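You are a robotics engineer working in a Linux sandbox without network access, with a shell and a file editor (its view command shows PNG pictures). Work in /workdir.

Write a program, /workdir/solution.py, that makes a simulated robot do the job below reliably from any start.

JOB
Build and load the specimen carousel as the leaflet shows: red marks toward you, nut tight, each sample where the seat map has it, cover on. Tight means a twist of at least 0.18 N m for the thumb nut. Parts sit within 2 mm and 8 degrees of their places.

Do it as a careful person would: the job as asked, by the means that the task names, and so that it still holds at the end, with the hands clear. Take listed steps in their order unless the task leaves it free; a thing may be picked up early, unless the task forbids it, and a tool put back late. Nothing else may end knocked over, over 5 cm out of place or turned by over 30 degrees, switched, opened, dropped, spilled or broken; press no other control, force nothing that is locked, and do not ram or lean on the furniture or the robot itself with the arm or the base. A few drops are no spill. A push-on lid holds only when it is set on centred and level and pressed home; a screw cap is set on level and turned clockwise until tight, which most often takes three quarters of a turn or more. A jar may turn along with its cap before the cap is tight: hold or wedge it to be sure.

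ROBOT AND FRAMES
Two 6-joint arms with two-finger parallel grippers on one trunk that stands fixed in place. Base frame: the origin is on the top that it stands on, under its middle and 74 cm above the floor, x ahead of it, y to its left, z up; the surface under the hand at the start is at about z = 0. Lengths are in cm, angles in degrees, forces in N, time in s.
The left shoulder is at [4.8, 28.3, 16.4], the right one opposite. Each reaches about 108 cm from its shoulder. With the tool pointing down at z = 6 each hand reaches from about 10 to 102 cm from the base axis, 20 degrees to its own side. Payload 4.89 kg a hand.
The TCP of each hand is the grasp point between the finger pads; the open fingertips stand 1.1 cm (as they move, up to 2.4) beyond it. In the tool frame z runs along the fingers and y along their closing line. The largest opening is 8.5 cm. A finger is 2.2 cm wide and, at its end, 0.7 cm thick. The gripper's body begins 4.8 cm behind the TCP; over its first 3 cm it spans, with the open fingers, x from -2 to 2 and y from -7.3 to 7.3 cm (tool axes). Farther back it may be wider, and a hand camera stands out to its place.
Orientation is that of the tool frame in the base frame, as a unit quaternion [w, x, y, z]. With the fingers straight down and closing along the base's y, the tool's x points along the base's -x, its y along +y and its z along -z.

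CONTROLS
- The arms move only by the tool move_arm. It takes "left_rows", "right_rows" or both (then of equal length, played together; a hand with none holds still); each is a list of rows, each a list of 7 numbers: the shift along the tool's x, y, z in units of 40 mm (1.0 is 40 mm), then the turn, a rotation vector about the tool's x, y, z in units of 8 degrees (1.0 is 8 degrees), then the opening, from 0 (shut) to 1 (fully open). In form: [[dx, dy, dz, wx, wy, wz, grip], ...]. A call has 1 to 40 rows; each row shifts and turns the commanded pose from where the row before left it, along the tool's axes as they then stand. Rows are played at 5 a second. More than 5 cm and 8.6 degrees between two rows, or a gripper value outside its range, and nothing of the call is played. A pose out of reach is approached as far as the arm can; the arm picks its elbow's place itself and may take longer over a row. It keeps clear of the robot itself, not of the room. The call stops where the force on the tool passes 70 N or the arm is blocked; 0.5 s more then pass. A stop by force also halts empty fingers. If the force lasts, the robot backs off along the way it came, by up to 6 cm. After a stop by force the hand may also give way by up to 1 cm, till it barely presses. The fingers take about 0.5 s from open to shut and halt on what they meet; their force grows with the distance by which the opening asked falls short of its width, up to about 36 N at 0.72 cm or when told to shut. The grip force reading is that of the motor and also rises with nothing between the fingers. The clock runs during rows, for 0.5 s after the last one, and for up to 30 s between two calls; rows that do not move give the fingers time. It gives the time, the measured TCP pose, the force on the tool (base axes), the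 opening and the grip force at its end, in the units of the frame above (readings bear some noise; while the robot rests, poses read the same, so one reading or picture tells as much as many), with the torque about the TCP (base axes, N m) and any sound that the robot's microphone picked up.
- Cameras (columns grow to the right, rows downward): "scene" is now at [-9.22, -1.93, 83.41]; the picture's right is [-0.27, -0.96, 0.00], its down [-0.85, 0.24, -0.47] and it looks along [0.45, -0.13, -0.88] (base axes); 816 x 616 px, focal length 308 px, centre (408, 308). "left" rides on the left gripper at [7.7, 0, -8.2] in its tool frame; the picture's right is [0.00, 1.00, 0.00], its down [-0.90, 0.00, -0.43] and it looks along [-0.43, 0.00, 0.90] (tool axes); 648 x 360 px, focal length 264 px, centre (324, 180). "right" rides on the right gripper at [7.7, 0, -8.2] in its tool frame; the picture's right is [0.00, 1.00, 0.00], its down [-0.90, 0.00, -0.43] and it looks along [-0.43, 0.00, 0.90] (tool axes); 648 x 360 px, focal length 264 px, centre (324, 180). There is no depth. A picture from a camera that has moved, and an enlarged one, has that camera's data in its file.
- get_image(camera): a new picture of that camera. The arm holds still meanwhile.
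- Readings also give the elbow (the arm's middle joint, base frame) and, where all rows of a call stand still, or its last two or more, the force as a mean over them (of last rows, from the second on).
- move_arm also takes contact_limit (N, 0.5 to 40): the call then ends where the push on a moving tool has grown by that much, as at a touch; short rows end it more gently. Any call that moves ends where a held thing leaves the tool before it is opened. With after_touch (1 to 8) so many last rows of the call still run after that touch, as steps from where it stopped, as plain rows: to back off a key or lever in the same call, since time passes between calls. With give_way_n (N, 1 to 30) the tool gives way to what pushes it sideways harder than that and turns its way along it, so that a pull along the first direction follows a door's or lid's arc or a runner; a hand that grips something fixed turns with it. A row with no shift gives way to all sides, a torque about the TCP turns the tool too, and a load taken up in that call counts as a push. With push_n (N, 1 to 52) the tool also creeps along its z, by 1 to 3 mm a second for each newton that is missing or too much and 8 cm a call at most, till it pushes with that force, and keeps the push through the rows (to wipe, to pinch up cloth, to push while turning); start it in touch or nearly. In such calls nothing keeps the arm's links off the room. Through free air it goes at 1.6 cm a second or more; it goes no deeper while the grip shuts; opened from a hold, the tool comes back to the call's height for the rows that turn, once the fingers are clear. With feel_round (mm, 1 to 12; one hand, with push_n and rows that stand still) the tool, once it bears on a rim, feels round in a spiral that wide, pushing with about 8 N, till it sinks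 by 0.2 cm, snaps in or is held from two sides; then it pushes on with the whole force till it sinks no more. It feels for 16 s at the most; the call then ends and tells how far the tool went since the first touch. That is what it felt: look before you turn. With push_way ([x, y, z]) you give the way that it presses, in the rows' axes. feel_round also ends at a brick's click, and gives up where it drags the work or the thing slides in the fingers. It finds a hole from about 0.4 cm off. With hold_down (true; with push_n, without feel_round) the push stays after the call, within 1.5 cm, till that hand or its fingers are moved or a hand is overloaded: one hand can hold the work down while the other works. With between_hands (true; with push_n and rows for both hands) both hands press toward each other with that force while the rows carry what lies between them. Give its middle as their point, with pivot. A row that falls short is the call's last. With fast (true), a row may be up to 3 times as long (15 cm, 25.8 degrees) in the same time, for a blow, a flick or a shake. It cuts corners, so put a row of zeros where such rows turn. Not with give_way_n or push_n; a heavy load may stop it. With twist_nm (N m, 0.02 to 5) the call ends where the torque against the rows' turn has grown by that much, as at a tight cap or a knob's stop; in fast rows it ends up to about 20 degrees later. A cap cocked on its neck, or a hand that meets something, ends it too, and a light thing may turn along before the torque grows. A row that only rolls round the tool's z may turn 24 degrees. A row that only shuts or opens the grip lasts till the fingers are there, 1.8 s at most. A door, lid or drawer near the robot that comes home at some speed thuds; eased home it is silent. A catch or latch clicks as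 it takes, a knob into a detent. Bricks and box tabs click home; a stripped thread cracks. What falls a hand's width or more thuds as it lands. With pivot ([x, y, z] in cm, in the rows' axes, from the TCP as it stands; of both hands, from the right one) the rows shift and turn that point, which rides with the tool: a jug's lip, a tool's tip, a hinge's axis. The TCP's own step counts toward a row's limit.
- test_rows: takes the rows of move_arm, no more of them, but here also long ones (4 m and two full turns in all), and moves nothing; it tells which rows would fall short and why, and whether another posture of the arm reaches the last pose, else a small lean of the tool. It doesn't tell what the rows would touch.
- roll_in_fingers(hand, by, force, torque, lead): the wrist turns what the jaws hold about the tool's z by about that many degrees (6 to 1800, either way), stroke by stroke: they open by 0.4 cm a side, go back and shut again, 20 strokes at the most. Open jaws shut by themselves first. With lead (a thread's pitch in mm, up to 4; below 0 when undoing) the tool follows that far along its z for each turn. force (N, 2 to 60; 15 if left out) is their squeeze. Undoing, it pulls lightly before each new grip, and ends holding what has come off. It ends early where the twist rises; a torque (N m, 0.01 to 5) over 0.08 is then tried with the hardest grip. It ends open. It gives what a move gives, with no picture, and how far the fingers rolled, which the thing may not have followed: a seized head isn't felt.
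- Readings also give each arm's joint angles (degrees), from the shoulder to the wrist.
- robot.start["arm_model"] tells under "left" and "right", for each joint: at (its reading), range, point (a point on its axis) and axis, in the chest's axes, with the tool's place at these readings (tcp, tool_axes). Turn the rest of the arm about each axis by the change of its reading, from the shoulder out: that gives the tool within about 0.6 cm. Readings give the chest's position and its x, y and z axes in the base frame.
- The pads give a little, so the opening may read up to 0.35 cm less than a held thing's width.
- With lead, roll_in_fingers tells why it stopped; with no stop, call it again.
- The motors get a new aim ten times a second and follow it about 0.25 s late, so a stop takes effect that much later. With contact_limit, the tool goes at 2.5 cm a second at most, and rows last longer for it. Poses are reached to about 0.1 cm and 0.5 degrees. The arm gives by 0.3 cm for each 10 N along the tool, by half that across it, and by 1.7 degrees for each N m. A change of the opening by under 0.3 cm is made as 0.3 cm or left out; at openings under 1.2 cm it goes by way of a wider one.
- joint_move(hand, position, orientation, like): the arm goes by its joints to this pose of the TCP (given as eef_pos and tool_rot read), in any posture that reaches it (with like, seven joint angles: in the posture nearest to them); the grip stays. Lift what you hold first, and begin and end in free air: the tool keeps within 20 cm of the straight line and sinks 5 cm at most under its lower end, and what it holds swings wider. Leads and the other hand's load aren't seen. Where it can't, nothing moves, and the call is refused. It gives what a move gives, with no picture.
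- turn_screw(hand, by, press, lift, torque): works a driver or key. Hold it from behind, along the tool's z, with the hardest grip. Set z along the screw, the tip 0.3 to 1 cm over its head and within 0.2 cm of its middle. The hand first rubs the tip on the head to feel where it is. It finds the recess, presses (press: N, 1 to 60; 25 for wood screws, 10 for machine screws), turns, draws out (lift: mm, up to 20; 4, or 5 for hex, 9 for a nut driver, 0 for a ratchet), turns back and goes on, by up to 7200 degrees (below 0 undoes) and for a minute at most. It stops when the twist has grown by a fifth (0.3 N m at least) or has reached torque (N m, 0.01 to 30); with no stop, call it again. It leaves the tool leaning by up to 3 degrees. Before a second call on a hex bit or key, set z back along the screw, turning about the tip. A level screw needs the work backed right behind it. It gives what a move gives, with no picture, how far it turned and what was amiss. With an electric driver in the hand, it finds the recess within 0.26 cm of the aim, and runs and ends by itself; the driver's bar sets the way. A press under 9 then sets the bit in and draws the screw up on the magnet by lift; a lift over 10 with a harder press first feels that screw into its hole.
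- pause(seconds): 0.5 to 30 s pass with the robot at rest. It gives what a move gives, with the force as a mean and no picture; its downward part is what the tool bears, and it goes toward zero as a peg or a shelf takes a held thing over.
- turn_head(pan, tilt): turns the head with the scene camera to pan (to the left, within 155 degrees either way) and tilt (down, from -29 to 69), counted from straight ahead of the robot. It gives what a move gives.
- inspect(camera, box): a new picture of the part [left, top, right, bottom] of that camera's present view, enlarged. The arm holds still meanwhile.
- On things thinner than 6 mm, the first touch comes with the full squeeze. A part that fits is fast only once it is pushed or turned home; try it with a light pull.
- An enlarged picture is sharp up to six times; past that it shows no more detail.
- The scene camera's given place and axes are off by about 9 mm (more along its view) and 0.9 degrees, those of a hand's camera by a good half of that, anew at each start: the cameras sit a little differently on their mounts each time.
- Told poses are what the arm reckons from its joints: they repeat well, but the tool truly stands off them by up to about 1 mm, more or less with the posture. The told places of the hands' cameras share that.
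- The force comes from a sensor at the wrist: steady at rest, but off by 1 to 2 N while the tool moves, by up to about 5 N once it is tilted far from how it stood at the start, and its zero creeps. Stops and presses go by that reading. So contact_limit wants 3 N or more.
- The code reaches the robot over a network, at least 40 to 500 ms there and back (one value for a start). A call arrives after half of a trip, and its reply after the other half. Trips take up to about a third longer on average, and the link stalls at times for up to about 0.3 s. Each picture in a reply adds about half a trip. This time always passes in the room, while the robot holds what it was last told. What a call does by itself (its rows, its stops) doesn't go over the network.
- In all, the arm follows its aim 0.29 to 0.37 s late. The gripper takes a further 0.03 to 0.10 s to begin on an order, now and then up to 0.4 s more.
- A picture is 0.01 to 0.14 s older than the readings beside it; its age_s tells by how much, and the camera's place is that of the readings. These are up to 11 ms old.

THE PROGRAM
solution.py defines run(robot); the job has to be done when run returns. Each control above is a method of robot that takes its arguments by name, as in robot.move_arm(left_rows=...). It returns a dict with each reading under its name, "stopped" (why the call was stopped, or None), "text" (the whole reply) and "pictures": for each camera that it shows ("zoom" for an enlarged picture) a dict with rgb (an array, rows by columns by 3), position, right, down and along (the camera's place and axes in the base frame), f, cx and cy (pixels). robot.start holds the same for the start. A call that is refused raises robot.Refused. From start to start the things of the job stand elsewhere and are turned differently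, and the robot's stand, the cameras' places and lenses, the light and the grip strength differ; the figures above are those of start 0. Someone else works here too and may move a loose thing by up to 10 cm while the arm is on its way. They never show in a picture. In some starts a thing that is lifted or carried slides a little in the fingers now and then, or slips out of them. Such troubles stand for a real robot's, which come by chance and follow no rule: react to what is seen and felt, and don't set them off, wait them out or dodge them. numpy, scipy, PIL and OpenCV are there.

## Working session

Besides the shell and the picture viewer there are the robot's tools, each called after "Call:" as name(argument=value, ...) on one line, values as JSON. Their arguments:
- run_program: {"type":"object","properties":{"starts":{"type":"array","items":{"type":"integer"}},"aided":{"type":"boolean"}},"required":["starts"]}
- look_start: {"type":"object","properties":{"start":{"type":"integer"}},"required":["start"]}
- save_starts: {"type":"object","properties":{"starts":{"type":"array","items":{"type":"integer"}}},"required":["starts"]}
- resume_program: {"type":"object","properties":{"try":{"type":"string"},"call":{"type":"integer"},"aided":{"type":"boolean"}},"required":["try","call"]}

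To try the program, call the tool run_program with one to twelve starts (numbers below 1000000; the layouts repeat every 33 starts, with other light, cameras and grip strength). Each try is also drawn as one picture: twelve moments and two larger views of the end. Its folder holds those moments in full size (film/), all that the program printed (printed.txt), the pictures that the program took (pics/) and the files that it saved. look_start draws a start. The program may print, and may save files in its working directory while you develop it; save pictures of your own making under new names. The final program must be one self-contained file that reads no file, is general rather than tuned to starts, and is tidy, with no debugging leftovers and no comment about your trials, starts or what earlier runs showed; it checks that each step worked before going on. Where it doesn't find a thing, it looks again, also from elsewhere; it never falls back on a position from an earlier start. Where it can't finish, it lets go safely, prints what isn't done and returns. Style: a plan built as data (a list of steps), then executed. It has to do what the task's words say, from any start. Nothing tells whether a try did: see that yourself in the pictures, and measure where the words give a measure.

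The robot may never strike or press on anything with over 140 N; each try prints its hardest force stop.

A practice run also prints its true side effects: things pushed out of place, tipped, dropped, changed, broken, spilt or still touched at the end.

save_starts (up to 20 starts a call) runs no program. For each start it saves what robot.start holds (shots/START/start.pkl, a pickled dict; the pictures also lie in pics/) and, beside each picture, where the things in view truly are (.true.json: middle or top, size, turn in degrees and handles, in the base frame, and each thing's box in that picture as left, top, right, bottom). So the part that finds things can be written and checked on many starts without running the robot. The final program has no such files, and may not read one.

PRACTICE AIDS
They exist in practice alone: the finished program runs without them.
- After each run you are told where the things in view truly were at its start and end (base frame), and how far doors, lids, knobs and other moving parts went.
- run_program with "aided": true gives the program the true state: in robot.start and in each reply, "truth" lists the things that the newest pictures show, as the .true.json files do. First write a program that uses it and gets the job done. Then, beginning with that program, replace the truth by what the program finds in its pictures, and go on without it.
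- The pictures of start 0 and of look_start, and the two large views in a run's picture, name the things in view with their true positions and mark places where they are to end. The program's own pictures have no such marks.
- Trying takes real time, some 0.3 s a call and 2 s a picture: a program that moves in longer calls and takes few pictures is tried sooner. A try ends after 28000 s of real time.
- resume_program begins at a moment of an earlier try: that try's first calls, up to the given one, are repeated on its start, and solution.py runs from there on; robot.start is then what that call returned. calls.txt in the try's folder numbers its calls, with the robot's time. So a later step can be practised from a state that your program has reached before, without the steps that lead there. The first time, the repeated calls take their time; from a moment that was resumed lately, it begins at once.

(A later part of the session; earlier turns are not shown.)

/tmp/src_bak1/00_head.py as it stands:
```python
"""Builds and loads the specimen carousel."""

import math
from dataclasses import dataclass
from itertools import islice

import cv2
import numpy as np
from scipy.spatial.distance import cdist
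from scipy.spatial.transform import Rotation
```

```bash
cd /workdir; wc -l src/*.py; cat src/00_head.py src/10_geom.py src/20_shapes.py
```

```text
   13 src/00_head.py
  189 src/10_geom.py
  199 src/20_shapes.py
  240 src/30_view.py
  129 src/40_arm.py
   85 src/45_route.py
   99 src/50_hand.py
   99 src/55_cell.py
   38 src/60_grips.py
  127 src/65_plan_view.py
  147 src/70_find.py
   55 src/75_survey.py
 1420 total
"""Builds and loads the specimen carousel."""

import copy
import math
from dataclasses import dataclass
from functools import cache, cached_property
from itertools import compress, islice, product

import cv2
import numpy as np
from scipy.optimize import least_squares, linear_sum_assignment
from scipy.spatial.distance import cdist
from scipy.spatial.transform import Rotation
# ---------------------------------------------------------------- geometry
# Lengths are in cm and angles in degrees. A pose is a 4 x 4 matrix.

UP = np.array([0.0, 0.0, 1.0])


def unit(v):
    v = np.asarray(v, float)
    return v / np.maximum(np.linalg.norm(v, axis=-1, keepdims=True), 1e-12)


def wrap(angle, period=360.0):
    return (angle + period / 2) % period - period / 2


def heading(v):
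    return math.degrees(math.atan2(v[1], v[0]))


def bearing(angle):
    return np.array([math.cos(math.radians(angle)), math.sin(math.radians(angle)), 0.0])


def turn(axis, angle=1.0):
    """Rotation matrix for the rotation vector axis * angle."""
    return cv2.Rodrigues(np.radians(np.asarray(axis, float) * angle))[0]


def turn_vector(rotation):
    return np.degrees(Rotation.from_matrix(rotation).as_rotvec())


def pose_of(point=(0, 0, 0), rotation=None):
    pose = np.eye(4)
    pose[:3, 3] = point
    if rotation is not None:
        pose[:3, :3] = rotation
    return pose


def upright(point, yaw=0.0):
    return pose_of(point, turn(UP, yaw))


def inverse(pose):
    return pose_of(-pose[:3, :3].T @ pose[:3, 3], pose[:3, :3].T)


def place(pose, points):
    return np.asarray(points, float) @ pose[:3, :3].T + pose[:3, 3]


def shifted(pose, by):
    return pose_of(pose[:3, 3] + by, pose[:3, :3])


def lifted(pose, by):
    return shifted(pose, UP * by)


def swung(pose, about, rotation):
    """The pose turned about a point."""
    return pose_of(about + rotation @ (pose[:3, 3] - about), rotation @ pose[:3, :3])


def yaw_of(pose):
    return heading(pose[:3, 0])


def tilt_of(pose):
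    return math.degrees(math.acos(np.clip(pose[2, 2], -1, 1)))


def gap(a, b):
    return float(np.linalg.norm(np.asarray(a)[:2] - np.asarray(b)[:2]))


def circle(radius, count, at=(0, 0)):
    angles = np.arange(count) * 2 * np.pi / count
    return np.c_[np.cos(angles), np.sin(angles)] * radius + at


def rectangle(half_x, half_y, at=(0, 0)):
    return np.array([[1, 1], [-1, 1], [-1, -1], [1, -1]]) * [half_x, half_y] + np.array(at, float)


def segment_gaps(points, start, ends):
    """The distance of each point from each of the segments that fan out from start."""
    ways, points = np.atleast_2d(ends) - start, points - start
    lengths, dots = np.sum(ways ** 2, 1) + 1e-9, points @ ways.T
    share = np.clip(dots / lengths, 0, 1)
    return np.sqrt(np.maximum(np.sum(points ** 2, 1)[:, None] - 2 * share * dots + share ** 2 * lengths, 0))


class Convex:
    """A convex body that hides what lies behind it: its faces, and a ball round it."""

    def __init__(self, normals, offsets, ball):
        self.normals, self.offsets, self.ball = normals, offsets, ball

    @classmethod
    def prism(cls, corners, low, high):
        sides = np.roll(corners, -1, 0) - corners
        normals = unit(np.c_[sides[:, 1], -sides[:, 0], np.zeros(len(sides))])
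        radius = math.hypot(np.linalg.norm(corners - corners.mean(0), axis=1).max(), (high - low) / 2)
        return cls(np.vstack([normals, UP, -UP]), np.r_[np.sum(normals[:, :2] * corners, 1), high, -low],
                   np.r_[corners.mean(0), (low + high) / 2, radius])

    def placed(self, pose, grown=0.0):
        normals = self.normals @ pose[:3, :3].T
        return Convex(normals, self.offsets + normals @ pose[:3, 3] + grown,
                      np.r_[place(pose, self.ball[:3]), self.ball[3] + 2 * grown])

    def hides(self, points, eye):
        depth = self.offsets - 0.012 - points @ self.normals.T
        rate = (eye - points) @ self.normals.T
        crossing = depth / np.where(np.abs(rate) < 1e-9, 1e-9, rate)
        enters = np.where(rate < 0, crossing, 0).max(1)
        leaves = np.where(rate >= 0, crossing, 1).min(1)
        return np.maximum(enters, 0) < np.minimum(leaves, 1)


class Shape:
    """A part as upright convex prisms and the edges that show on them."""

    def __init__(self, spacing):
        self.spacing = spacing
        self.bodies, self.barrels = [], []
        self.points, self.tangents = np.zeros((0, 3)), np.zeros((0, 3))

    @cached_property
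    def middle(self):
        return UP * (self.points[:, 2].min() + self.points[:, 2].max()) / 2

    def line(self, start, end):
        start, end = np.array(start, float), np.array(end, float)
        count = max(2, int(np.linalg.norm(end - start) / self.spacing))
        along = np.linspace(0.08, 0.92, count)[:, None]
        self.points = np.vstack([self.points, start + along * (end - start)])
        self.tangents = np.vstack([self.tangents, np.tile(unit(end - start), (count, 1))])
        return self

    def outline(self, corners, z):
        for a, b in zip(corners, np.roll(corners, -1, 0)):
            self.line([*a, z], [*b, z])
        return self

    def ring(self, radius, z, at=(0, 0)):
        count = max(14, int(2 * np.pi * radius / self.spacing))
        spokes = circle(1, count)
        self.points = np.vstack([self.points, np.c_[spokes * radius + at, np.full(count, z)]])
        self.tangents = np.vstack([self.tangents, np.c_[-spokes[:, 1], spokes[:, 0], np.zeros(count)]])
        return self

    def prism(self, corners, low, high, foot=True):
        self.bodies.append(Convex.prism(corners, low, high))
        self.outline(corners, high)
        if foot:
            self.outline(corners, low)
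        for corner in corners:
            self.line([*corner, low], [*corner, high])
        return self

    def barrel(self, radius, low, high, at=(0, 0), foot=True, top=True):
        self.bodies.append(Convex.prism(circle(radius, 24 if radius > 0.5 else 12, at), low, high))
        self.barrels.append((np.array(at, float), radius, low, high))
        for z, shown in ((low, foot), (high, top)):
            if shown:
                self.ring(radius, z, at)
        return self

    def edges(self, eye):
        """The edge points that show from eye, and their directions, with the outlines of round parts."""
        points, tangents = [self.points], [self.tangents]
        for at, radius, low, high in self.barrels:
            count = int((high - low) / self.spacing)
            half = math.degrees(math.acos(min(1.0, radius / max(gap(eye, at), 1e-6))))
            for side in (-half, half) if count and half > 30 else ():
                foot = np.r_[at, 0] + radius * bearing(heading(eye[:2] - at) + side)
                points.append(foot + np.outer(low + (np.arange(count) + 0.5) / count * (high - low), UP))
                tangents.append(np.tile(UP, (count, 1)))
        points, tangents = np.vstack(points), np.vstack(tangents)
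        for body in self.bodies:
            seen = ~body.hides(points, eye)
            points, tangents = points[seen], tangents[seen]
        return points, tangents

    def blockers(self, pose, grown=0.0):
        return [body.placed(pose, grown) for body in self.bodies]
# ---------------------------------------------------------------- the parts
# Each part's frame has its origin under its middle and, once in place, x toward the back.

STAND_HALF, STAND_PLATE, STAND_TOP, DOWEL_TOP = (4.45, 6.12), 1.0, 3.5, 4.5
SHUTTLE_TOP, POST_TOP, INDEX_AT = 1.4, 5.5, 1.85
SLEEVE_TOP, NUT_TOP = 1.2, 1.2
FLANGE_TOP, PLATE_TOP, HUB_TOP, SEAT_CIRCLE = 0.17, 0.8, 2.0, 4.3
PIN_TOP, DISC_TOP, SAMPLE_TOP, DISC_RADIUS = 0.84, 1.2, 2.07, 0.95
COVER_TOP, KNOB_TOP = 3.7, 5.4
RACK_TOP = 1.6
TABLE_COLOUR = np.array([160.0, 145.0, 112.0])
DOWELS = ((-0.6, 1.7), (-0.6, -1.7))


def stand_shape():
    shape = Shape(0.2).prism(rectangle(*STAND_HALF), 0, STAND_PLATE, foot=False)
    shape.prism(rectangle(2.36, 2.95), STAND_PLATE, STAND_TOP - 0.03)
    for screw in rectangle(3.5, 5.2):
        shape.ring(0.44, 1.25, screw)
    for at, radius in zip(DOWELS, (0.29, 0.19)):
        shape.barrel(radius, STAND_TOP, DOWEL_TOP - 0.11, at, foot=False).ring(radius - 0.11, DOWEL_TOP, at)
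    return shape


def rack_shape():
    shape = Shape(0.3).prism(rectangle(4.4, 11.2), 0, RACK_TOP, foot=False)
    for x in (-2.3, 2.3):
        for y in range(-2, 3):
            shape.ring(0.17, RACK_TOP, (x, 4.5 * y))
    return shape


def shuttle_shape():
    shape = Shape(0.12).prism(rectangle(2.3, 2.7), 0, SHUTTLE_TOP, foot=False)
    for at, radius in zip(DOWELS, (0.34, 0.24)):
        shape.ring(radius, SHUTTLE_TOP, at)
    shape.barrel(0.4, SHUTTLE_TOP, POST_TOP - 0.15, foot=False, top=False).ring(0.3, POST_TOP)
    shape.barrel(0.2, SHUTTLE_TOP, 3.58, (INDEX_AT, 0), foot=False, top=False)
    return shape.ring(0.08, 3.73, (INDEX_AT, 0))


def turret_shape():
    sunk = PLATE_TOP - 0.12
    shape = Shape(0.2).barrel(6.02, 0, FLANGE_TOP, foot=False).barrel(5.6, FLANGE_TOP, sunk, top=False)
    shape.ring(5.59, PLATE_TOP).barrel(1.22, PLATE_TOP, HUB_TOP).ring(0.43, HUB_TOP)
    for at, bore in [((INDEX_AT, 0), 0.23)] + [(seat, 0.17) for seat in circle(SEAT_CIRCLE, 10)]:
        shape.ring(bore + 0.08, PLATE_TOP, at).ring(bore, sunk, at)
    return shape


def turret_marks():
    """What tells the turret's seats apart: the index hole and the red arrow."""
    shape = Shape(0.07).ring(0.31, PLATE_TOP, (INDEX_AT, 0)).ring(0.23, PLATE_TOP - 0.12, (INDEX_AT, 0))
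    for side in (-1, 1):
        shape.line([-2.3, 0, PLATE_TOP], [-1.35, side * 0.5, PLATE_TOP])
    shape.bodies.append(Convex.prism(circle(1.22, 24), PLATE_TOP, HUB_TOP))
    return shape


def sleeve_shape():
    return Shape(0.08).barrel(1.07, 0, SLEEVE_TOP, foot=False).ring(0.51, SLEEVE_TOP)


def nut_shape():
    shape = Shape(0.08).barrel(1.33, 0, NUT_TOP - 0.1, foot=False, top=False)
    return shape.ring(1.22, NUT_TOP).ring(0.46, NUT_TOP)


def cover_shape():
    shape = Shape(0.15).barrel(1.08, COVER_TOP, KNOB_TOP - 0.15, top=False).ring(0.95, KNOB_TOP)
    return shape.ring(6.0, COVER_TOP).ring(6.0, 0).ring(5.66, 0)


@cache
def sample_shape(sides):
    """With so many sides to its crystal: 0 for a round one, and None for the cup."""
    shape = Shape(0.07).barrel(0.16, 0, PIN_TOP, top=False).barrel(DISC_RADIUS, PIN_TOP, DISC_TOP)
    if sides is None:
        return shape.barrel(0.74, DISC_TOP, SAMPLE_TOP).ring(0.25, SAMPLE_TOP)
    if sides:
        return shape.prism(circle(0.82, sides) @ turn(UP, 90)[:2, :2], DISC_TOP, SAMPLE_TOP)
    return shape.barrel(0.74, DISC_TOP, SAMPLE_TOP)


@dataclass(eq=False)
class Kind:
    """A kind of thing: its edges, the room it takes up, and where it belongs on the stand."""
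    name: str
    shape: Shape
    body: tuple                # layers of (low, high, half sizes, radius)
    seat: np.ndarray = None    # its final pose in the stand's frame
    period: float = 0.0        # the turn after which it looks the same; 0 for a round thing
    colour: tuple = None       # of a small thing; a sample's is that of its crystal

    @property
    def height(self):
        return self.body[-1][1]

    @property
    def radius(self):
        return max(math.hypot(*half) + radius for _, _, half, radius in self.body)

    @property
    def is_sample(self):
        return self in SAMPLES

    def middle(self, pose):
        return place(pose, UP * self.height / 2)

    def solids(self, pose):
        return [Solid.standing(pose, *layer) for layer in self.body]

    def laid(self, rotation, middle, floor):
        """The pose that is turned so and rests on the floor, with its middle over that point."""
        pose = pose_of(middle - rotation @ UP * self.height / 2, rotation)
        return lifted(pose, floor - self.outside(pose)[:, 2].min())

    def outside(self, pose):
        return place(pose, self.hull[:, :3])

    @cached_property
    def rests(self):
        """The rotations in which it may lie free: on its foot, and for a sample also on its rim, side or top."""
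        ways = [(0, [0])] + [(41, range(0, 360, 20)), (107, range(0, 360, 15)), (180, [0])] * self.is_sample
        spins = np.arange(0, self.period or 1, 15 if self.is_sample else 3)
        return [[turn(bearing(side), tilt) @ turn(UP, spin) for side in sides for spin in spins] for tilt, sides in ways]

    @cached_property
    def hull(self):
        """Points on its outside, as balls with no radius."""
        rims = [(circle(radius, 12) if radius else rectangle(*half), z)
                for low, high, half, radius in self.body for z in (low, high)]
        return np.vstack([np.c_[rim, np.full(len(rim), z), np.zeros(len(rim))] for rim, z in rims])


def round_layer(low, high, radius):
    return low, high, (0, 0), radius


def sample_kind(name, seat, sides, colour):
    spot = SEAT_CIRCLE * bearing(180 + 36 * (seat - 1)) + UP * (TURRET_LEVEL + PLATE_TOP - PIN_TOP)
    body = (round_layer(0, PIN_TOP, 0.16), round_layer(PIN_TOP, DISC_TOP, DISC_RADIUS),
            round_layer(DISC_TOP, SAMPLE_TOP, 0.8))
    return Kind(name, sample_shape(sides), body, pose_of(spot), 360 / sides if sides else 0.0, colour)


TURRET_LEVEL = STAND_TOP + SHUTTLE_TOP + SLEEVE_TOP
STAND = Kind("stand", stand_shape(), ((0, 1.2, STAND_HALF, 0), (0, STAND_TOP, (2.4, 3.0), 0),
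                                      (0, DOWEL_TOP, (0.9, 2.0), 0)), period=360)
RACK = Kind("rack", rack_shape(), ((0, RACK_TOP, (4.4, 11.2), 0),), period=180)
SHUTTLE = Kind("shuttle", shuttle_shape(), ((0, SHUTTLE_TOP, (2.3, 2.7), 0), (0, 3.8, (2.0, 0.3), 0),
                                            round_layer(0, POST_TOP, 0.4)), pose_of(UP * STAND_TOP), 360)
SLEEVE = Kind("sleeve", sleeve_shape(), (round_layer(0, SLEEVE_TOP, 1.07),), pose_of(UP * (STAND_TOP + SHUTTLE_TOP)),
              colour=(198, 162, 49))
TURRET = Kind("turret", turret_shape(), (round_layer(0, PLATE_TOP, 6.03), round_layer(0, HUB_TOP, 1.21)),
              pose_of(UP * TURRET_LEVEL), 360)
NUT = Kind("thumb nut", nut_shape(), (round_layer(0, NUT_TOP, 1.33),), pose_of(UP * (TURRET_LEVEL + HUB_TOP)),
           colour=(68, 66, 63))
COVER = Kind("cover", cover_shape(), (round_layer(0, COVER_TOP, 6.0), round_layer(0, KNOB_TOP, 1.07)),
             pose_of(UP * (TURRET_LEVEL + FLANGE_TOP)))
SAMPLES = [sample_kind(name, seat, sides, colour) for seat, (name, sides, colour) in enumerate([
    ("beam current cup", None, (163, 161, 154)),
    ("garnet", 6, (183, 57, 52)),
    ("alumina", 0, (223, 221, 211)),
    ("malachite", 4, (61, 145, 71)),
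    ("sulphur", 5, (212, 197, 45)),
    ("graphite", 0, (53, 50, 47)),
    ("rhodonite", 4, (219, 144, 172)),
    ("azurite", 5, (60, 95, 189)),
    ("carnelian", 4, (220, 115, 40)),
    ("fluorite", 6, (113, 61, 157)),
], 1)]
SMALL = [SLEEVE, NUT, *SAMPLES]
PARTS = [SHUTTLE, SLEEVE, TURRET, NUT, *SAMPLES, COVER]


@dataclass(eq=False)
class Board:
    """A card that leans back over its foot plate."""
    half: tuple
    top: float
    lean: float

    def solids(self, pose):
        card = pose @ pose_of([-self.half[0], 0, 0], turn([0, 1, 0], self.lean)) @ pose_of([0.3, 0, 0])
        return [Solid.standing(pose, 0, 0.4, self.half),
                Solid.standing(card, 0, self.top / math.cos(math.radians(self.lean)), (0.3, self.half[1])),
                Solid.standing(pose @ pose_of([self.half[0] - 3.5, 0, 0]), 0, 18, (3.5, self.half[1]))]

    def rim(self, inset):
        """Points that far inside the card's foot and sides."""
        depth, width = self.half
        foot = [[inset - depth, y, 0] for y in np.linspace(2 - width, width - 2, 16)]
        slope = math.tan(math.radians(self.lean))
        return np.array(foot + [[z * slope - depth, side * (width - inset), z] for z in CARD_LEVELS for side in (-1, 1)])


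CARD_LEVELS = (3, 6, 9, 12, 15, 18, 21, 24)
BOARDS = LEAFLET, SEAT_MAP = Board((9.65, 21.0), 26.6, 29.0), Board((8.2, 12.0), 25.7, 26.5)
```

```bash
cd /workdir; cat src/30_view.py src/40_arm.py
```

```text
# ---------------------------------------------------------------- fitting shapes to pictures

CHANCE = 0.4    # how well a wrong edge may seem to be borne out


class View:
    """A picture with its pinhole camera. The mount corrects the camera's told pose."""

    def __init__(self, picture):
        self.rgb = picture["rgb"]
        axes = np.array([picture["right"], picture["down"], picture["along"]], float).T
        self.told = pose_of(picture["position"], Rotation.from_matrix(axes).as_matrix())
        self.mount, self.cast = np.eye(4), np.ones(3)
        self.f = float(picture["f"])
        self.centre = np.array([picture["cx"], picture["cy"]], float) - 0.5
        self.size = np.array(self.rgb.shape[1::-1])
        self.blockers, self.balls = [], np.zeros((0, 4))
        self.blurs = {}

    def behind(self, blockers):
        """The same view with more things in the way."""
        view = copy.copy(self)
        view.blockers = self.blockers + blockers
        return view

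    @property
    def pose(self):
        return self.told @ self.mount

    @property
    def eye(self):
        return self.pose[:3, 3]

    def project(self, points):
        local = place(inverse(self.pose), points)
        return self.centre + self.f * local[..., :2] / np.maximum(local[..., 2:], 1e-3)

    def scale(self, point):
        """Pixels to a cm at that point."""
        return self.f / np.maximum(place(inverse(self.pose), point)[..., 2], 1e-3)

    def on_level(self, pixels, z):
        flat = (np.asarray(pixels, float) - self.centre) / self.f
        rays = np.concatenate([flat, np.ones_like(flat[..., :1])], -1) @ self.pose[:3, :3].T
        return self.eye + rays * (z - self.eye[2]) / np.minimum(rays[..., 2:], -1e-3)

    def shows(self, points, margin=2.0):
        """Which points lie in the picture and behind none of the known blockers."""
        points = np.atleast_2d(points)
        pixels = self.project(points)
        clear = np.all((pixels >= margin) & (pixels <= self.size - 1 - margin), 1)
        if not clear.any():
            return clear
        eye, middle = self.eye, points[clear].mean(0)
        spread = np.linalg.norm(points[clear] - middle, axis=1).max()
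        bounds = np.vstack([*(body.ball for body in self.blockers), self.balls])
        near = segment_gaps(bounds[:, :3], eye, middle)[:, 0] < bounds[:, 3] + spread
        for body in compress(self.blockers, near):
            clear[clear] = ~body.hides(points[clear], eye)
        balls = self.balls[near[len(self.blockers):]]
        clear[clear] = np.all(segment_gaps(balls[:, :3], eye, points[clear]) > balls[:, 3:], 0)
        return clear

    def resolves(self, points):
        """Which points show from near and steeply enough to make out small things."""
        steep = unit(self.eye - points)[:, 2]
        return self.shows(points, 12) & (steep > 0.65) & (self.scale(points) * np.sqrt(np.abs(steep)) > 5)

    def read(self, pixels, blur=0.7):
        """Colours at pixel positions, given as an array of rows by columns by 2."""
        level = max(0, round(2 * math.log2(blur / 0.7)))
        if level not in self.blurs:
            self.blurs[level] = cv2.GaussianBlur(np.float32(self.rgb), (0, 0), 0.7 * 2 ** (level / 2))
        return cv2.remap(self.blurs[level], pixels.astype(np.float32), None, cv2.INTER_LINEAR,
                         borderMode=cv2.BORDER_REPLICATE)

    def colours(self, points, blur=0.7):
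        return self.read(self.project(points)[None], blur)[0]

    def plan_view(self, cells):
        """The colours of a grid's cells, and which of them show."""
        return self.read(self.project(cells)), self.shows(cells.reshape(-1, 3)).reshape(cells.shape[:2])

    def visible_edges(self, shape, pose):
        points, tangents = shape.edges(place(inverse(pose), self.eye))
        points, tangents = place(pose, points), tangents @ pose[:3, :3].T
        seen = self.shows(points)
        return points[seen], tangents[seen]

    def match(self, points, tangents, reach):
        """For each edge point: its normal in the picture, the way to the nearest clear edge, and that edge's strength."""
        pixels = self.project(points)
        along = unit(self.project(points + 0.01 * tangents) - pixels)
        normals = along[:, ::-1] * [1, -1]
        step = max(0.5, reach / 10)
        offsets = np.arange(-12, 13) * step
        across = pixels[:, None] + normals[:, None] * offsets[:, None]
        profile = sum(self.read(across + along[:, None] * side * max(1.0, step), 0.8 * step)
                      for side in (-1.5, 0, 1.5)) / 3
        profile = profile * 8 / np.sqrt(profile.mean(1, keepdims=True) + 4)
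        slope = np.linalg.norm(profile[:, 2:] - profile[:, :-2], axis=2) / min(2 * step, 2.0)
        before, here, after = slope[:, :-2], slope[:, 1:-1], slope[:, 2:]
        merit = np.where((here >= before) & (here > after), np.sqrt(here), 0)
        merit = merit * np.exp(-0.5 * (offsets[2:-2] / (0.6 * reach)) ** 2)
        rows, best = np.arange(len(points)), merit.argmax(1)
        before, here, after = before[rows, best], here[rows, best], after[rows, best]
        fraction = np.clip(0.5 * (before - after) / np.minimum(before - 2 * here + after, -1e-6), -1, 1)
        strength = np.where(merit[rows, best] > 0, here ** 2 / (here ** 2 + 16), 0)
        return normals, offsets[2:-2][best] + fraction * step, strength

    def slopes(self, points, normals):
        """How far each edge point moves along its normal in the picture for a shift of the point."""
        local = place(inverse(self.pose), points)
        inward = -np.sum(normals * local[:, :2], 1) / local[:, 2]
        return (np.c_[normals, inward] * (self.f / local[:, 2:])) @ self.pose[:3, :3].T


def edge_terms(view, shape, pose, reach):
    """Weighted least-squares rows that pull the shape's edges onto the picture's."""
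    points, tangents = view.visible_edges(shape, pose)
    if len(points) < 5:
        return np.zeros((0, 3)), np.zeros((0, 3)), np.zeros(0)
    pixels = max(2.0, reach * view.scale(pose[:3, 3]))
    normals, offsets, strength = view.match(points, tangents, pixels)
    spread = pixels / 2.5
    weights = np.sqrt(strength) / (1 + (offsets / (1.3 * spread)) ** 2) / spread
    return points, view.slopes(points, normals) * weights[:, None], offsets * weights


def edge_marks(view, shape, pose, tolerance):
    """For each visible edge point, how well the picture bears it out: from 0 to 1."""
    points, tangents = view.visible_edges(shape, pose)
    if len(points) < 5:
        return np.zeros(0)
    pixels = max(1.0, tolerance * view.scale(pose[:3, 3]))
    _, offsets, strength = view.match(points, tangents, 2.5 * pixels)
    return strength * np.exp(-0.5 * (offsets / pixels) ** 2)


def agreement(view, shape, pose, tolerance=0.03):
    """The share of the shape's visible edges that the picture bears out."""
    marks = edge_marks(view, shape, pose, tolerance)
    return float(marks.sum() / max(len(marks), 30))


def evidence(view, shape, pose):
    """The length of edge that the pose explains, less a price for all that it claims."""
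    return float(np.sum(edge_marks(view, shape, pose, 0.03) - CHANCE) * shape.spacing)


def edge_field(colours, spread, wanted=True):
    """The edges in a picture, spread over so many pixels: strength times the cosine and sine of twice the direction."""
    shades = 16 * np.sqrt(colours + 4)
    across, down = (cv2.Sobel(shades, -1, *order, scale=1 / 8) for order in ((1, 0), (0, 1)))
    field = np.sum((across + 1j * down) ** 2, 2)
    power, way = np.abs(field), np.exp(0.5j * np.angle(field))
    pixels, step = np.dstack(np.indices(power.shape)[::-1]), np.dstack([way.real, way.imag])
    beside = [cv2.remap(power, np.float32(pixels + side * step), None, cv2.INTER_LINEAR) for side in (-1, 1)]
    field *= wanted * (power >= np.maximum(*beside)) / (power + 16)
    return cv2.GaussianBlur(np.float32(np.dstack([field.real, field.imag]) * 2.5 * spread), (0, 0), spread)


def correlate(field, offsets, directions, half):
    """For each place at least half a stencil inside the field: how many of the edge points round it lie on edges."""
    columns, rows = np.clip(np.rint(offsets) + half, 0, 2 * half).astype(int).T
    doubled = (unit(directions) @ [1j, -1]) ** 2
    stencil = np.zeros((2 * half + 1, 2 * half + 1, 2), np.float32)
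    np.add.at(stencil, (rows, columns), np.c_[doubled.real, doubled.imag])
    return cv2.matchTemplate(field, stencil, cv2.TM_CCORR)


def search(view, shape, poses, reach, tolerance):
    """The one of the poses whose edges the picture bears out best, once slid on its level by up to reach."""
    middle = np.mean([place(pose, shape.middle) for pose in poses], 0)
    centre, stride = view.project(middle), max(1.0, tolerance * view.scale(middle) / 1.2)
    scale = view.scale(middle) / stride
    half = int(1.3 * scale * np.linalg.norm(shape.points - shape.middle, axis=1).max()) + 2
    slack = int(reach * scale) + 1
    window = np.dstack(np.indices([2 * (half + slack) + 1] * 2)[::-1]) - half - slack
    field = edge_field(view.read(centre + window * stride, 0.6 * stride), 1.2)
    best, found = -np.inf, poses[0]
    for pose in poses:
        points, tangents = view.visible_edges(shape, pose)
        if len(points) < 5:
            continue
        pixels = view.project(points)
        scores = correlate(field, (pixels - centre) / stride, view.project(points + 0.01 * tangents) - pixels, half)
        _, score, _, at = cv2.minMaxLoc(scores - CHANCE * len(points))
        if score > best:
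            anchor = points.mean(0)
            moved = view.on_level(view.project(anchor) + np.subtract(at, slack) * stride, anchor[2])
            best, found = score, shifted(pose, moved - anchor)
    return found


def fit(view, shape, pose, reach, shift=(1, 1, 0.001), swing=(0.01, 0.01, 30), finest=0.02):
    """Moves the pose till the shape's edges lie on the picture's.

    shift and swing say how far the first pose may be off, along and about the base's axes."""
    stiffness = 1 / np.r_[shift, np.radians(swing)] ** 2
    moved = np.zeros(6)
    rounds = int(2.5 * math.log2(max(reach / finest, 1.0))) + 3
    for span in np.maximum(reach * 0.5 ** (np.arange(rounds) / 2.5), finest):
        middle = place(pose, shape.middle)
        points, slopes, offsets = edge_terms(view, shape, pose, span)
        rows = np.c_[slopes, np.cross(points - middle, slopes)]
        step = np.linalg.solve(np.diag(stiffness) + rows.T @ rows, rows.T @ offsets - stiffness * moved)
        moved += step
        pose = shifted(swung(pose, middle, turn(np.degrees(step[3:]))), step[:3])
    return pose


def spot_stand(view, guess):
    """The stand's pose as this one view shows it, whatever the camera's error."""
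    along = unit(guess[:3, 3] - view.eye)
    for reach, depths, yaws in ((2.5, (-1, 0, 1), (-3, 0, 3)), (0.6, np.arange(-1.5, 1.6, 0.5), (-1.5, 0, 1.5))):
        poses = [shifted(guess @ upright((0, 0, 0), yaw), along * depth) for depth in depths for yaw in yaws]
        guess = search(view, STAND.shape, poses, reach, 0.1)
    return fit(view, STAND.shape, guess, 0.3, (1, 1, 1), (1, 1, 3), 0.03)


def calibrate(sights, stand):
    """The camera's mount and the stand's pose that agree with all sights: pairs of a view and the stand as it shows it."""
    marks = []
    for view, seen in sights:
        points = view.visible_edges(STAND.shape, seen)[0][::4]
        marks.append((view, place(inverse(seen), points), place(inverse(view.pose), points)))

    def unpack(x):
        return pose_of(x[:3], turn(x[3:6])), stand @ upright([*x[6:8], 0], x[8])

    def misses(x):
        mount, pose = unpack(x)
        parts = [x / 20]
        for view, points, seen in marks:
            local = place(inverse(view.pose @ mount) @ pose, points)
            parts.append(np.ravel(local[:, :2] * seen[:, 2:] / local[:, 2:] - seen[:, :2]))
        return np.concatenate(parts)

    return unpack(least_squares(misses, np.zeros(9)).x)
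# ---------------------------------------------------------------- the arms and the room round them
# The left arm is the mirror image of the right one. Joints: pan, lift, elbow and three of the wrist.

SHOULDER = np.array([6.0, -42.0, 16.4])
UPPER_ARM, FOREARM, WRIST_OFFSET, WRIST_LINK, HAND_LENGTH = 42.5, 39.2, 13.4, 10.0, 24.2
JOINT_LOW = np.array([-166, -90, 10, -60, 25, -170])
JOINT_HIGH = np.array([166, 105, 157.5, 265, 155, 170])
MIRROR = {"right": np.eye(4), "left": np.diag([1.0, -1.0, 1.0, 1.0])}
FULL_OPENING = 8.5


def tool_down(yaw, pitch=0.0):
    """Fingers down, the camera on the side opposite yaw; pitch swings the fingers toward yaw."""
    return turn(UP, yaw) @ turn([0, 1, 0], 180 - pitch)


def finger_length(opening):
    """How far the fingertips stand beyond the TCP."""
    return float(np.interp(opening, [1.3, 2.1, 3.0, 4.2, 6.0, 8.5], [2.45, 2.43, 2.36, 2.24, 1.88, 1.12]))


def joints_for(side, pose):
    """The joint angles that bring the tool to the pose, or None."""
    pose = MIRROR[side] @ pose @ MIRROR[side]
    along = pose[:3, 2]
    wrist = pose[:3, 3] - HAND_LENGTH * along - SHOULDER
    radius = math.hypot(*wrist[:2])
    if radius < WRIST_OFFSET + 1:
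        return None
    pan = wrap(heading(wrist) - math.degrees(math.asin(WRIST_OFFSET / radius)))
    out, across = bearing(pan), bearing(pan + 90)
    link = unit(np.cross(along, across))
    far, high = (wrist - WRIST_LINK * link) @ out, (wrist - WRIST_LINK * link)[2]
    bend = (far ** 2 + high ** 2 - UPPER_ARM ** 2 - FOREARM ** 2) / (2 * UPPER_ARM * FOREARM)
    if abs(bend) > 1:
        return None
    elbow = math.acos(bend)
    lift = math.atan2(far, high) - math.atan2(FOREARM * math.sin(elbow), UPPER_ARM + FOREARM * bend)
    nod = wrap(math.degrees(lift + elbow - math.atan2(link @ out, link[2]))) + 90
    swivel = math.acos(np.clip(along @ across, -1, 1))
    roll = math.atan2(-pose[:3, 0] @ np.cross(along, link), -pose[:3, 0] @ link)
    joints = np.array([pan, math.degrees(lift), math.degrees(elbow), nod, math.degrees(swivel), math.degrees(roll)])
    return joints if np.all((joints >= JOINT_LOW) & (joints <= JOINT_HIGH)) else None


def balls(start, end, radius, count):
    return np.c_[np.linspace(start, end, count), np.full(count, radius)]


def arm_at(side, joints):
    """The tool's pose, and balls (x, y, z, radius) that fill the upper arm, the forearm and the wrist."""
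    out, across = bearing(joints[0]), bearing(joints[0] + 90)
    lift, bend, nod, swivel, roll = np.radians(joints[1:])

    def leaning(angle):
        return math.sin(angle) * out + math.cos(angle) * UP

    elbow = SHOULDER + UPPER_ARM * leaning(lift)
    wrist = elbow + FOREARM * leaning(lift + bend)
    link = leaning(lift + bend - nod + math.pi / 2)
    knuckle = wrist + WRIST_OFFSET * across + WRIST_LINK * link
    along = math.cos(swivel) * across + math.sin(swivel) * np.cross(across, link)
    front = -math.cos(roll) * link - math.sin(roll) * np.cross(along, link)
    pose = pose_of(knuckle + HAND_LENGTH * along, np.c_[front, np.cross(along, front), along])
    upper = np.vstack([balls(SHOULDER - 14 * UP, SHOULDER, 7.0, 4), balls(SHOULDER, SHOULDER + 15 * across, 6.4, 4),
                       balls(SHOULDER + 13.8 * across, elbow + 13.8 * across, 5.2, 10),
                       balls(elbow + 15 * across, elbow, 6.2, 3)])
    fore = balls(elbow + 0.7 * across, wrist + 0.7 * across, 4.3, 11)
    inner = wrist + WRIST_OFFSET * across
    outer = np.vstack([balls(wrist - 2 * across, inner, 4.3, 4), balls(inner - 2 * link, knuckle, 4.3, 4),
                       balls(knuckle - 2 * along, knuckle + 10 * along, 4.3, 4)])
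    mirror = MIRROR[side]
    return mirror @ pose @ mirror, upper @ mirror, fore @ mirror, outer @ mirror


def hand_balls(opening):
    """Balls that fill the gripper and its camera, in the tool's frame."""
    tip, half = finger_length(opening), opening / 2
    finger = [[x, half + 0.35, tip - 0.36, 0.37] for x in (-0.75, -0.25, 0.25, 0.75)]
    finger += [[x, half + 0.66, tip - z, 0.7] for x in (-0.48, 0.48) for z in (1.4, 2.3, 3.2)]
    finger += [[0, half + 1.5, tip - 4.8, 1.5], [0, 3.6 + 0.5 * half, -4.6, 1.8], [0, 4.6 + 0.2 * half, -7, 2.1],
               [0, 2, -6.8, 2.2]]
    body = [[0, 0, -10, 4.1], [0, 0, -14, 4.3], [8, 0, -9.6, 2.4], [5, 0, -11.5, 2.3], [-4.3, 0, -10, 2.6]]
    return np.vstack([finger, finger @ MIRROR["left"], body])


def placed_balls(pose, local):
    return np.c_[place(pose, local[:, :3]), local[:, 3]]


def ball_gap(one, other):
    return float(np.min(cdist(one[:, :3], other[:, :3]) - one[:, 3:] - other[:, 3]))


class Solid:
    """An obstacle: a box about the pose, grown round its upright edges by radius."""

    def __init__(self, pose, half, radius=0.0):
        self.pose, self.back, self.half, self.radius = pose, inverse(pose), np.array(half, float), radius

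    @classmethod
    def standing(cls, pose, low, high, half=(0, 0), radius=0.0):
        return cls(pose @ pose_of(UP * (low + high) / 2), [*half, (high - low) / 2], radius)

    def distance(self, points):
        x, y, z = (np.abs(place(self.back, points)) - self.half).T
        flat = np.hypot(np.maximum(x, 0), np.maximum(y, 0)) + np.minimum(np.maximum(x, y), 0) - self.radius
        return np.hypot(np.maximum(flat, 0), np.maximum(z, 0)) + np.minimum(np.maximum(flat, z), 0)

    def blocker(self, grown=0.0):
        spokes = circle(1, 12) @ turn(UP, 15)[:2, :2]
        outline = spokes * (self.radius + 1e-3) + np.sign(spokes) * self.half[:2]
        return Convex.prism(outline if self.radius else rectangle(*self.half[:2]), -self.half[2], self.half[2]).placed(
            self.pose, grown)


def solid_gaps(solids, spheres):
    """How far each ball is from the nearest solid."""
    return np.min([solid.distance(spheres[:, :3]) for solid in solids], axis=0) - spheres[:, 3]


TABLE = Solid.standing(np.eye(4), -20, 0, (200, 200))
MAST = [Solid.standing(np.eye(4), 0, 4.4, radius=5.0), Solid.standing(np.eye(4), 0, 9, radius=4.2),
        Solid.standing(pose_of([-2, 0, 0]), 9, 11, (8.8, 2.0), 0.5),
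        Solid.standing(pose_of([-1, 0, 10], turn([0, 1, 0], -13.3)), 0, 25, radius=2.7),
        Solid.standing(pose_of([-7.5, 0, 0]), 30, 72, (2, 0), 2.8),
        Solid.standing(pose_of([-10, 0, 0]), 70, 90, radius=9)]
BOUNDS = [Solid.standing(pose_of(middle), -20, 200, half)
          for middle, half in (((0, 130, 0), (200, 50)), ((0, -130, 0), (200, 50)), ((-90, 0, 0), (50, 200)))]
```

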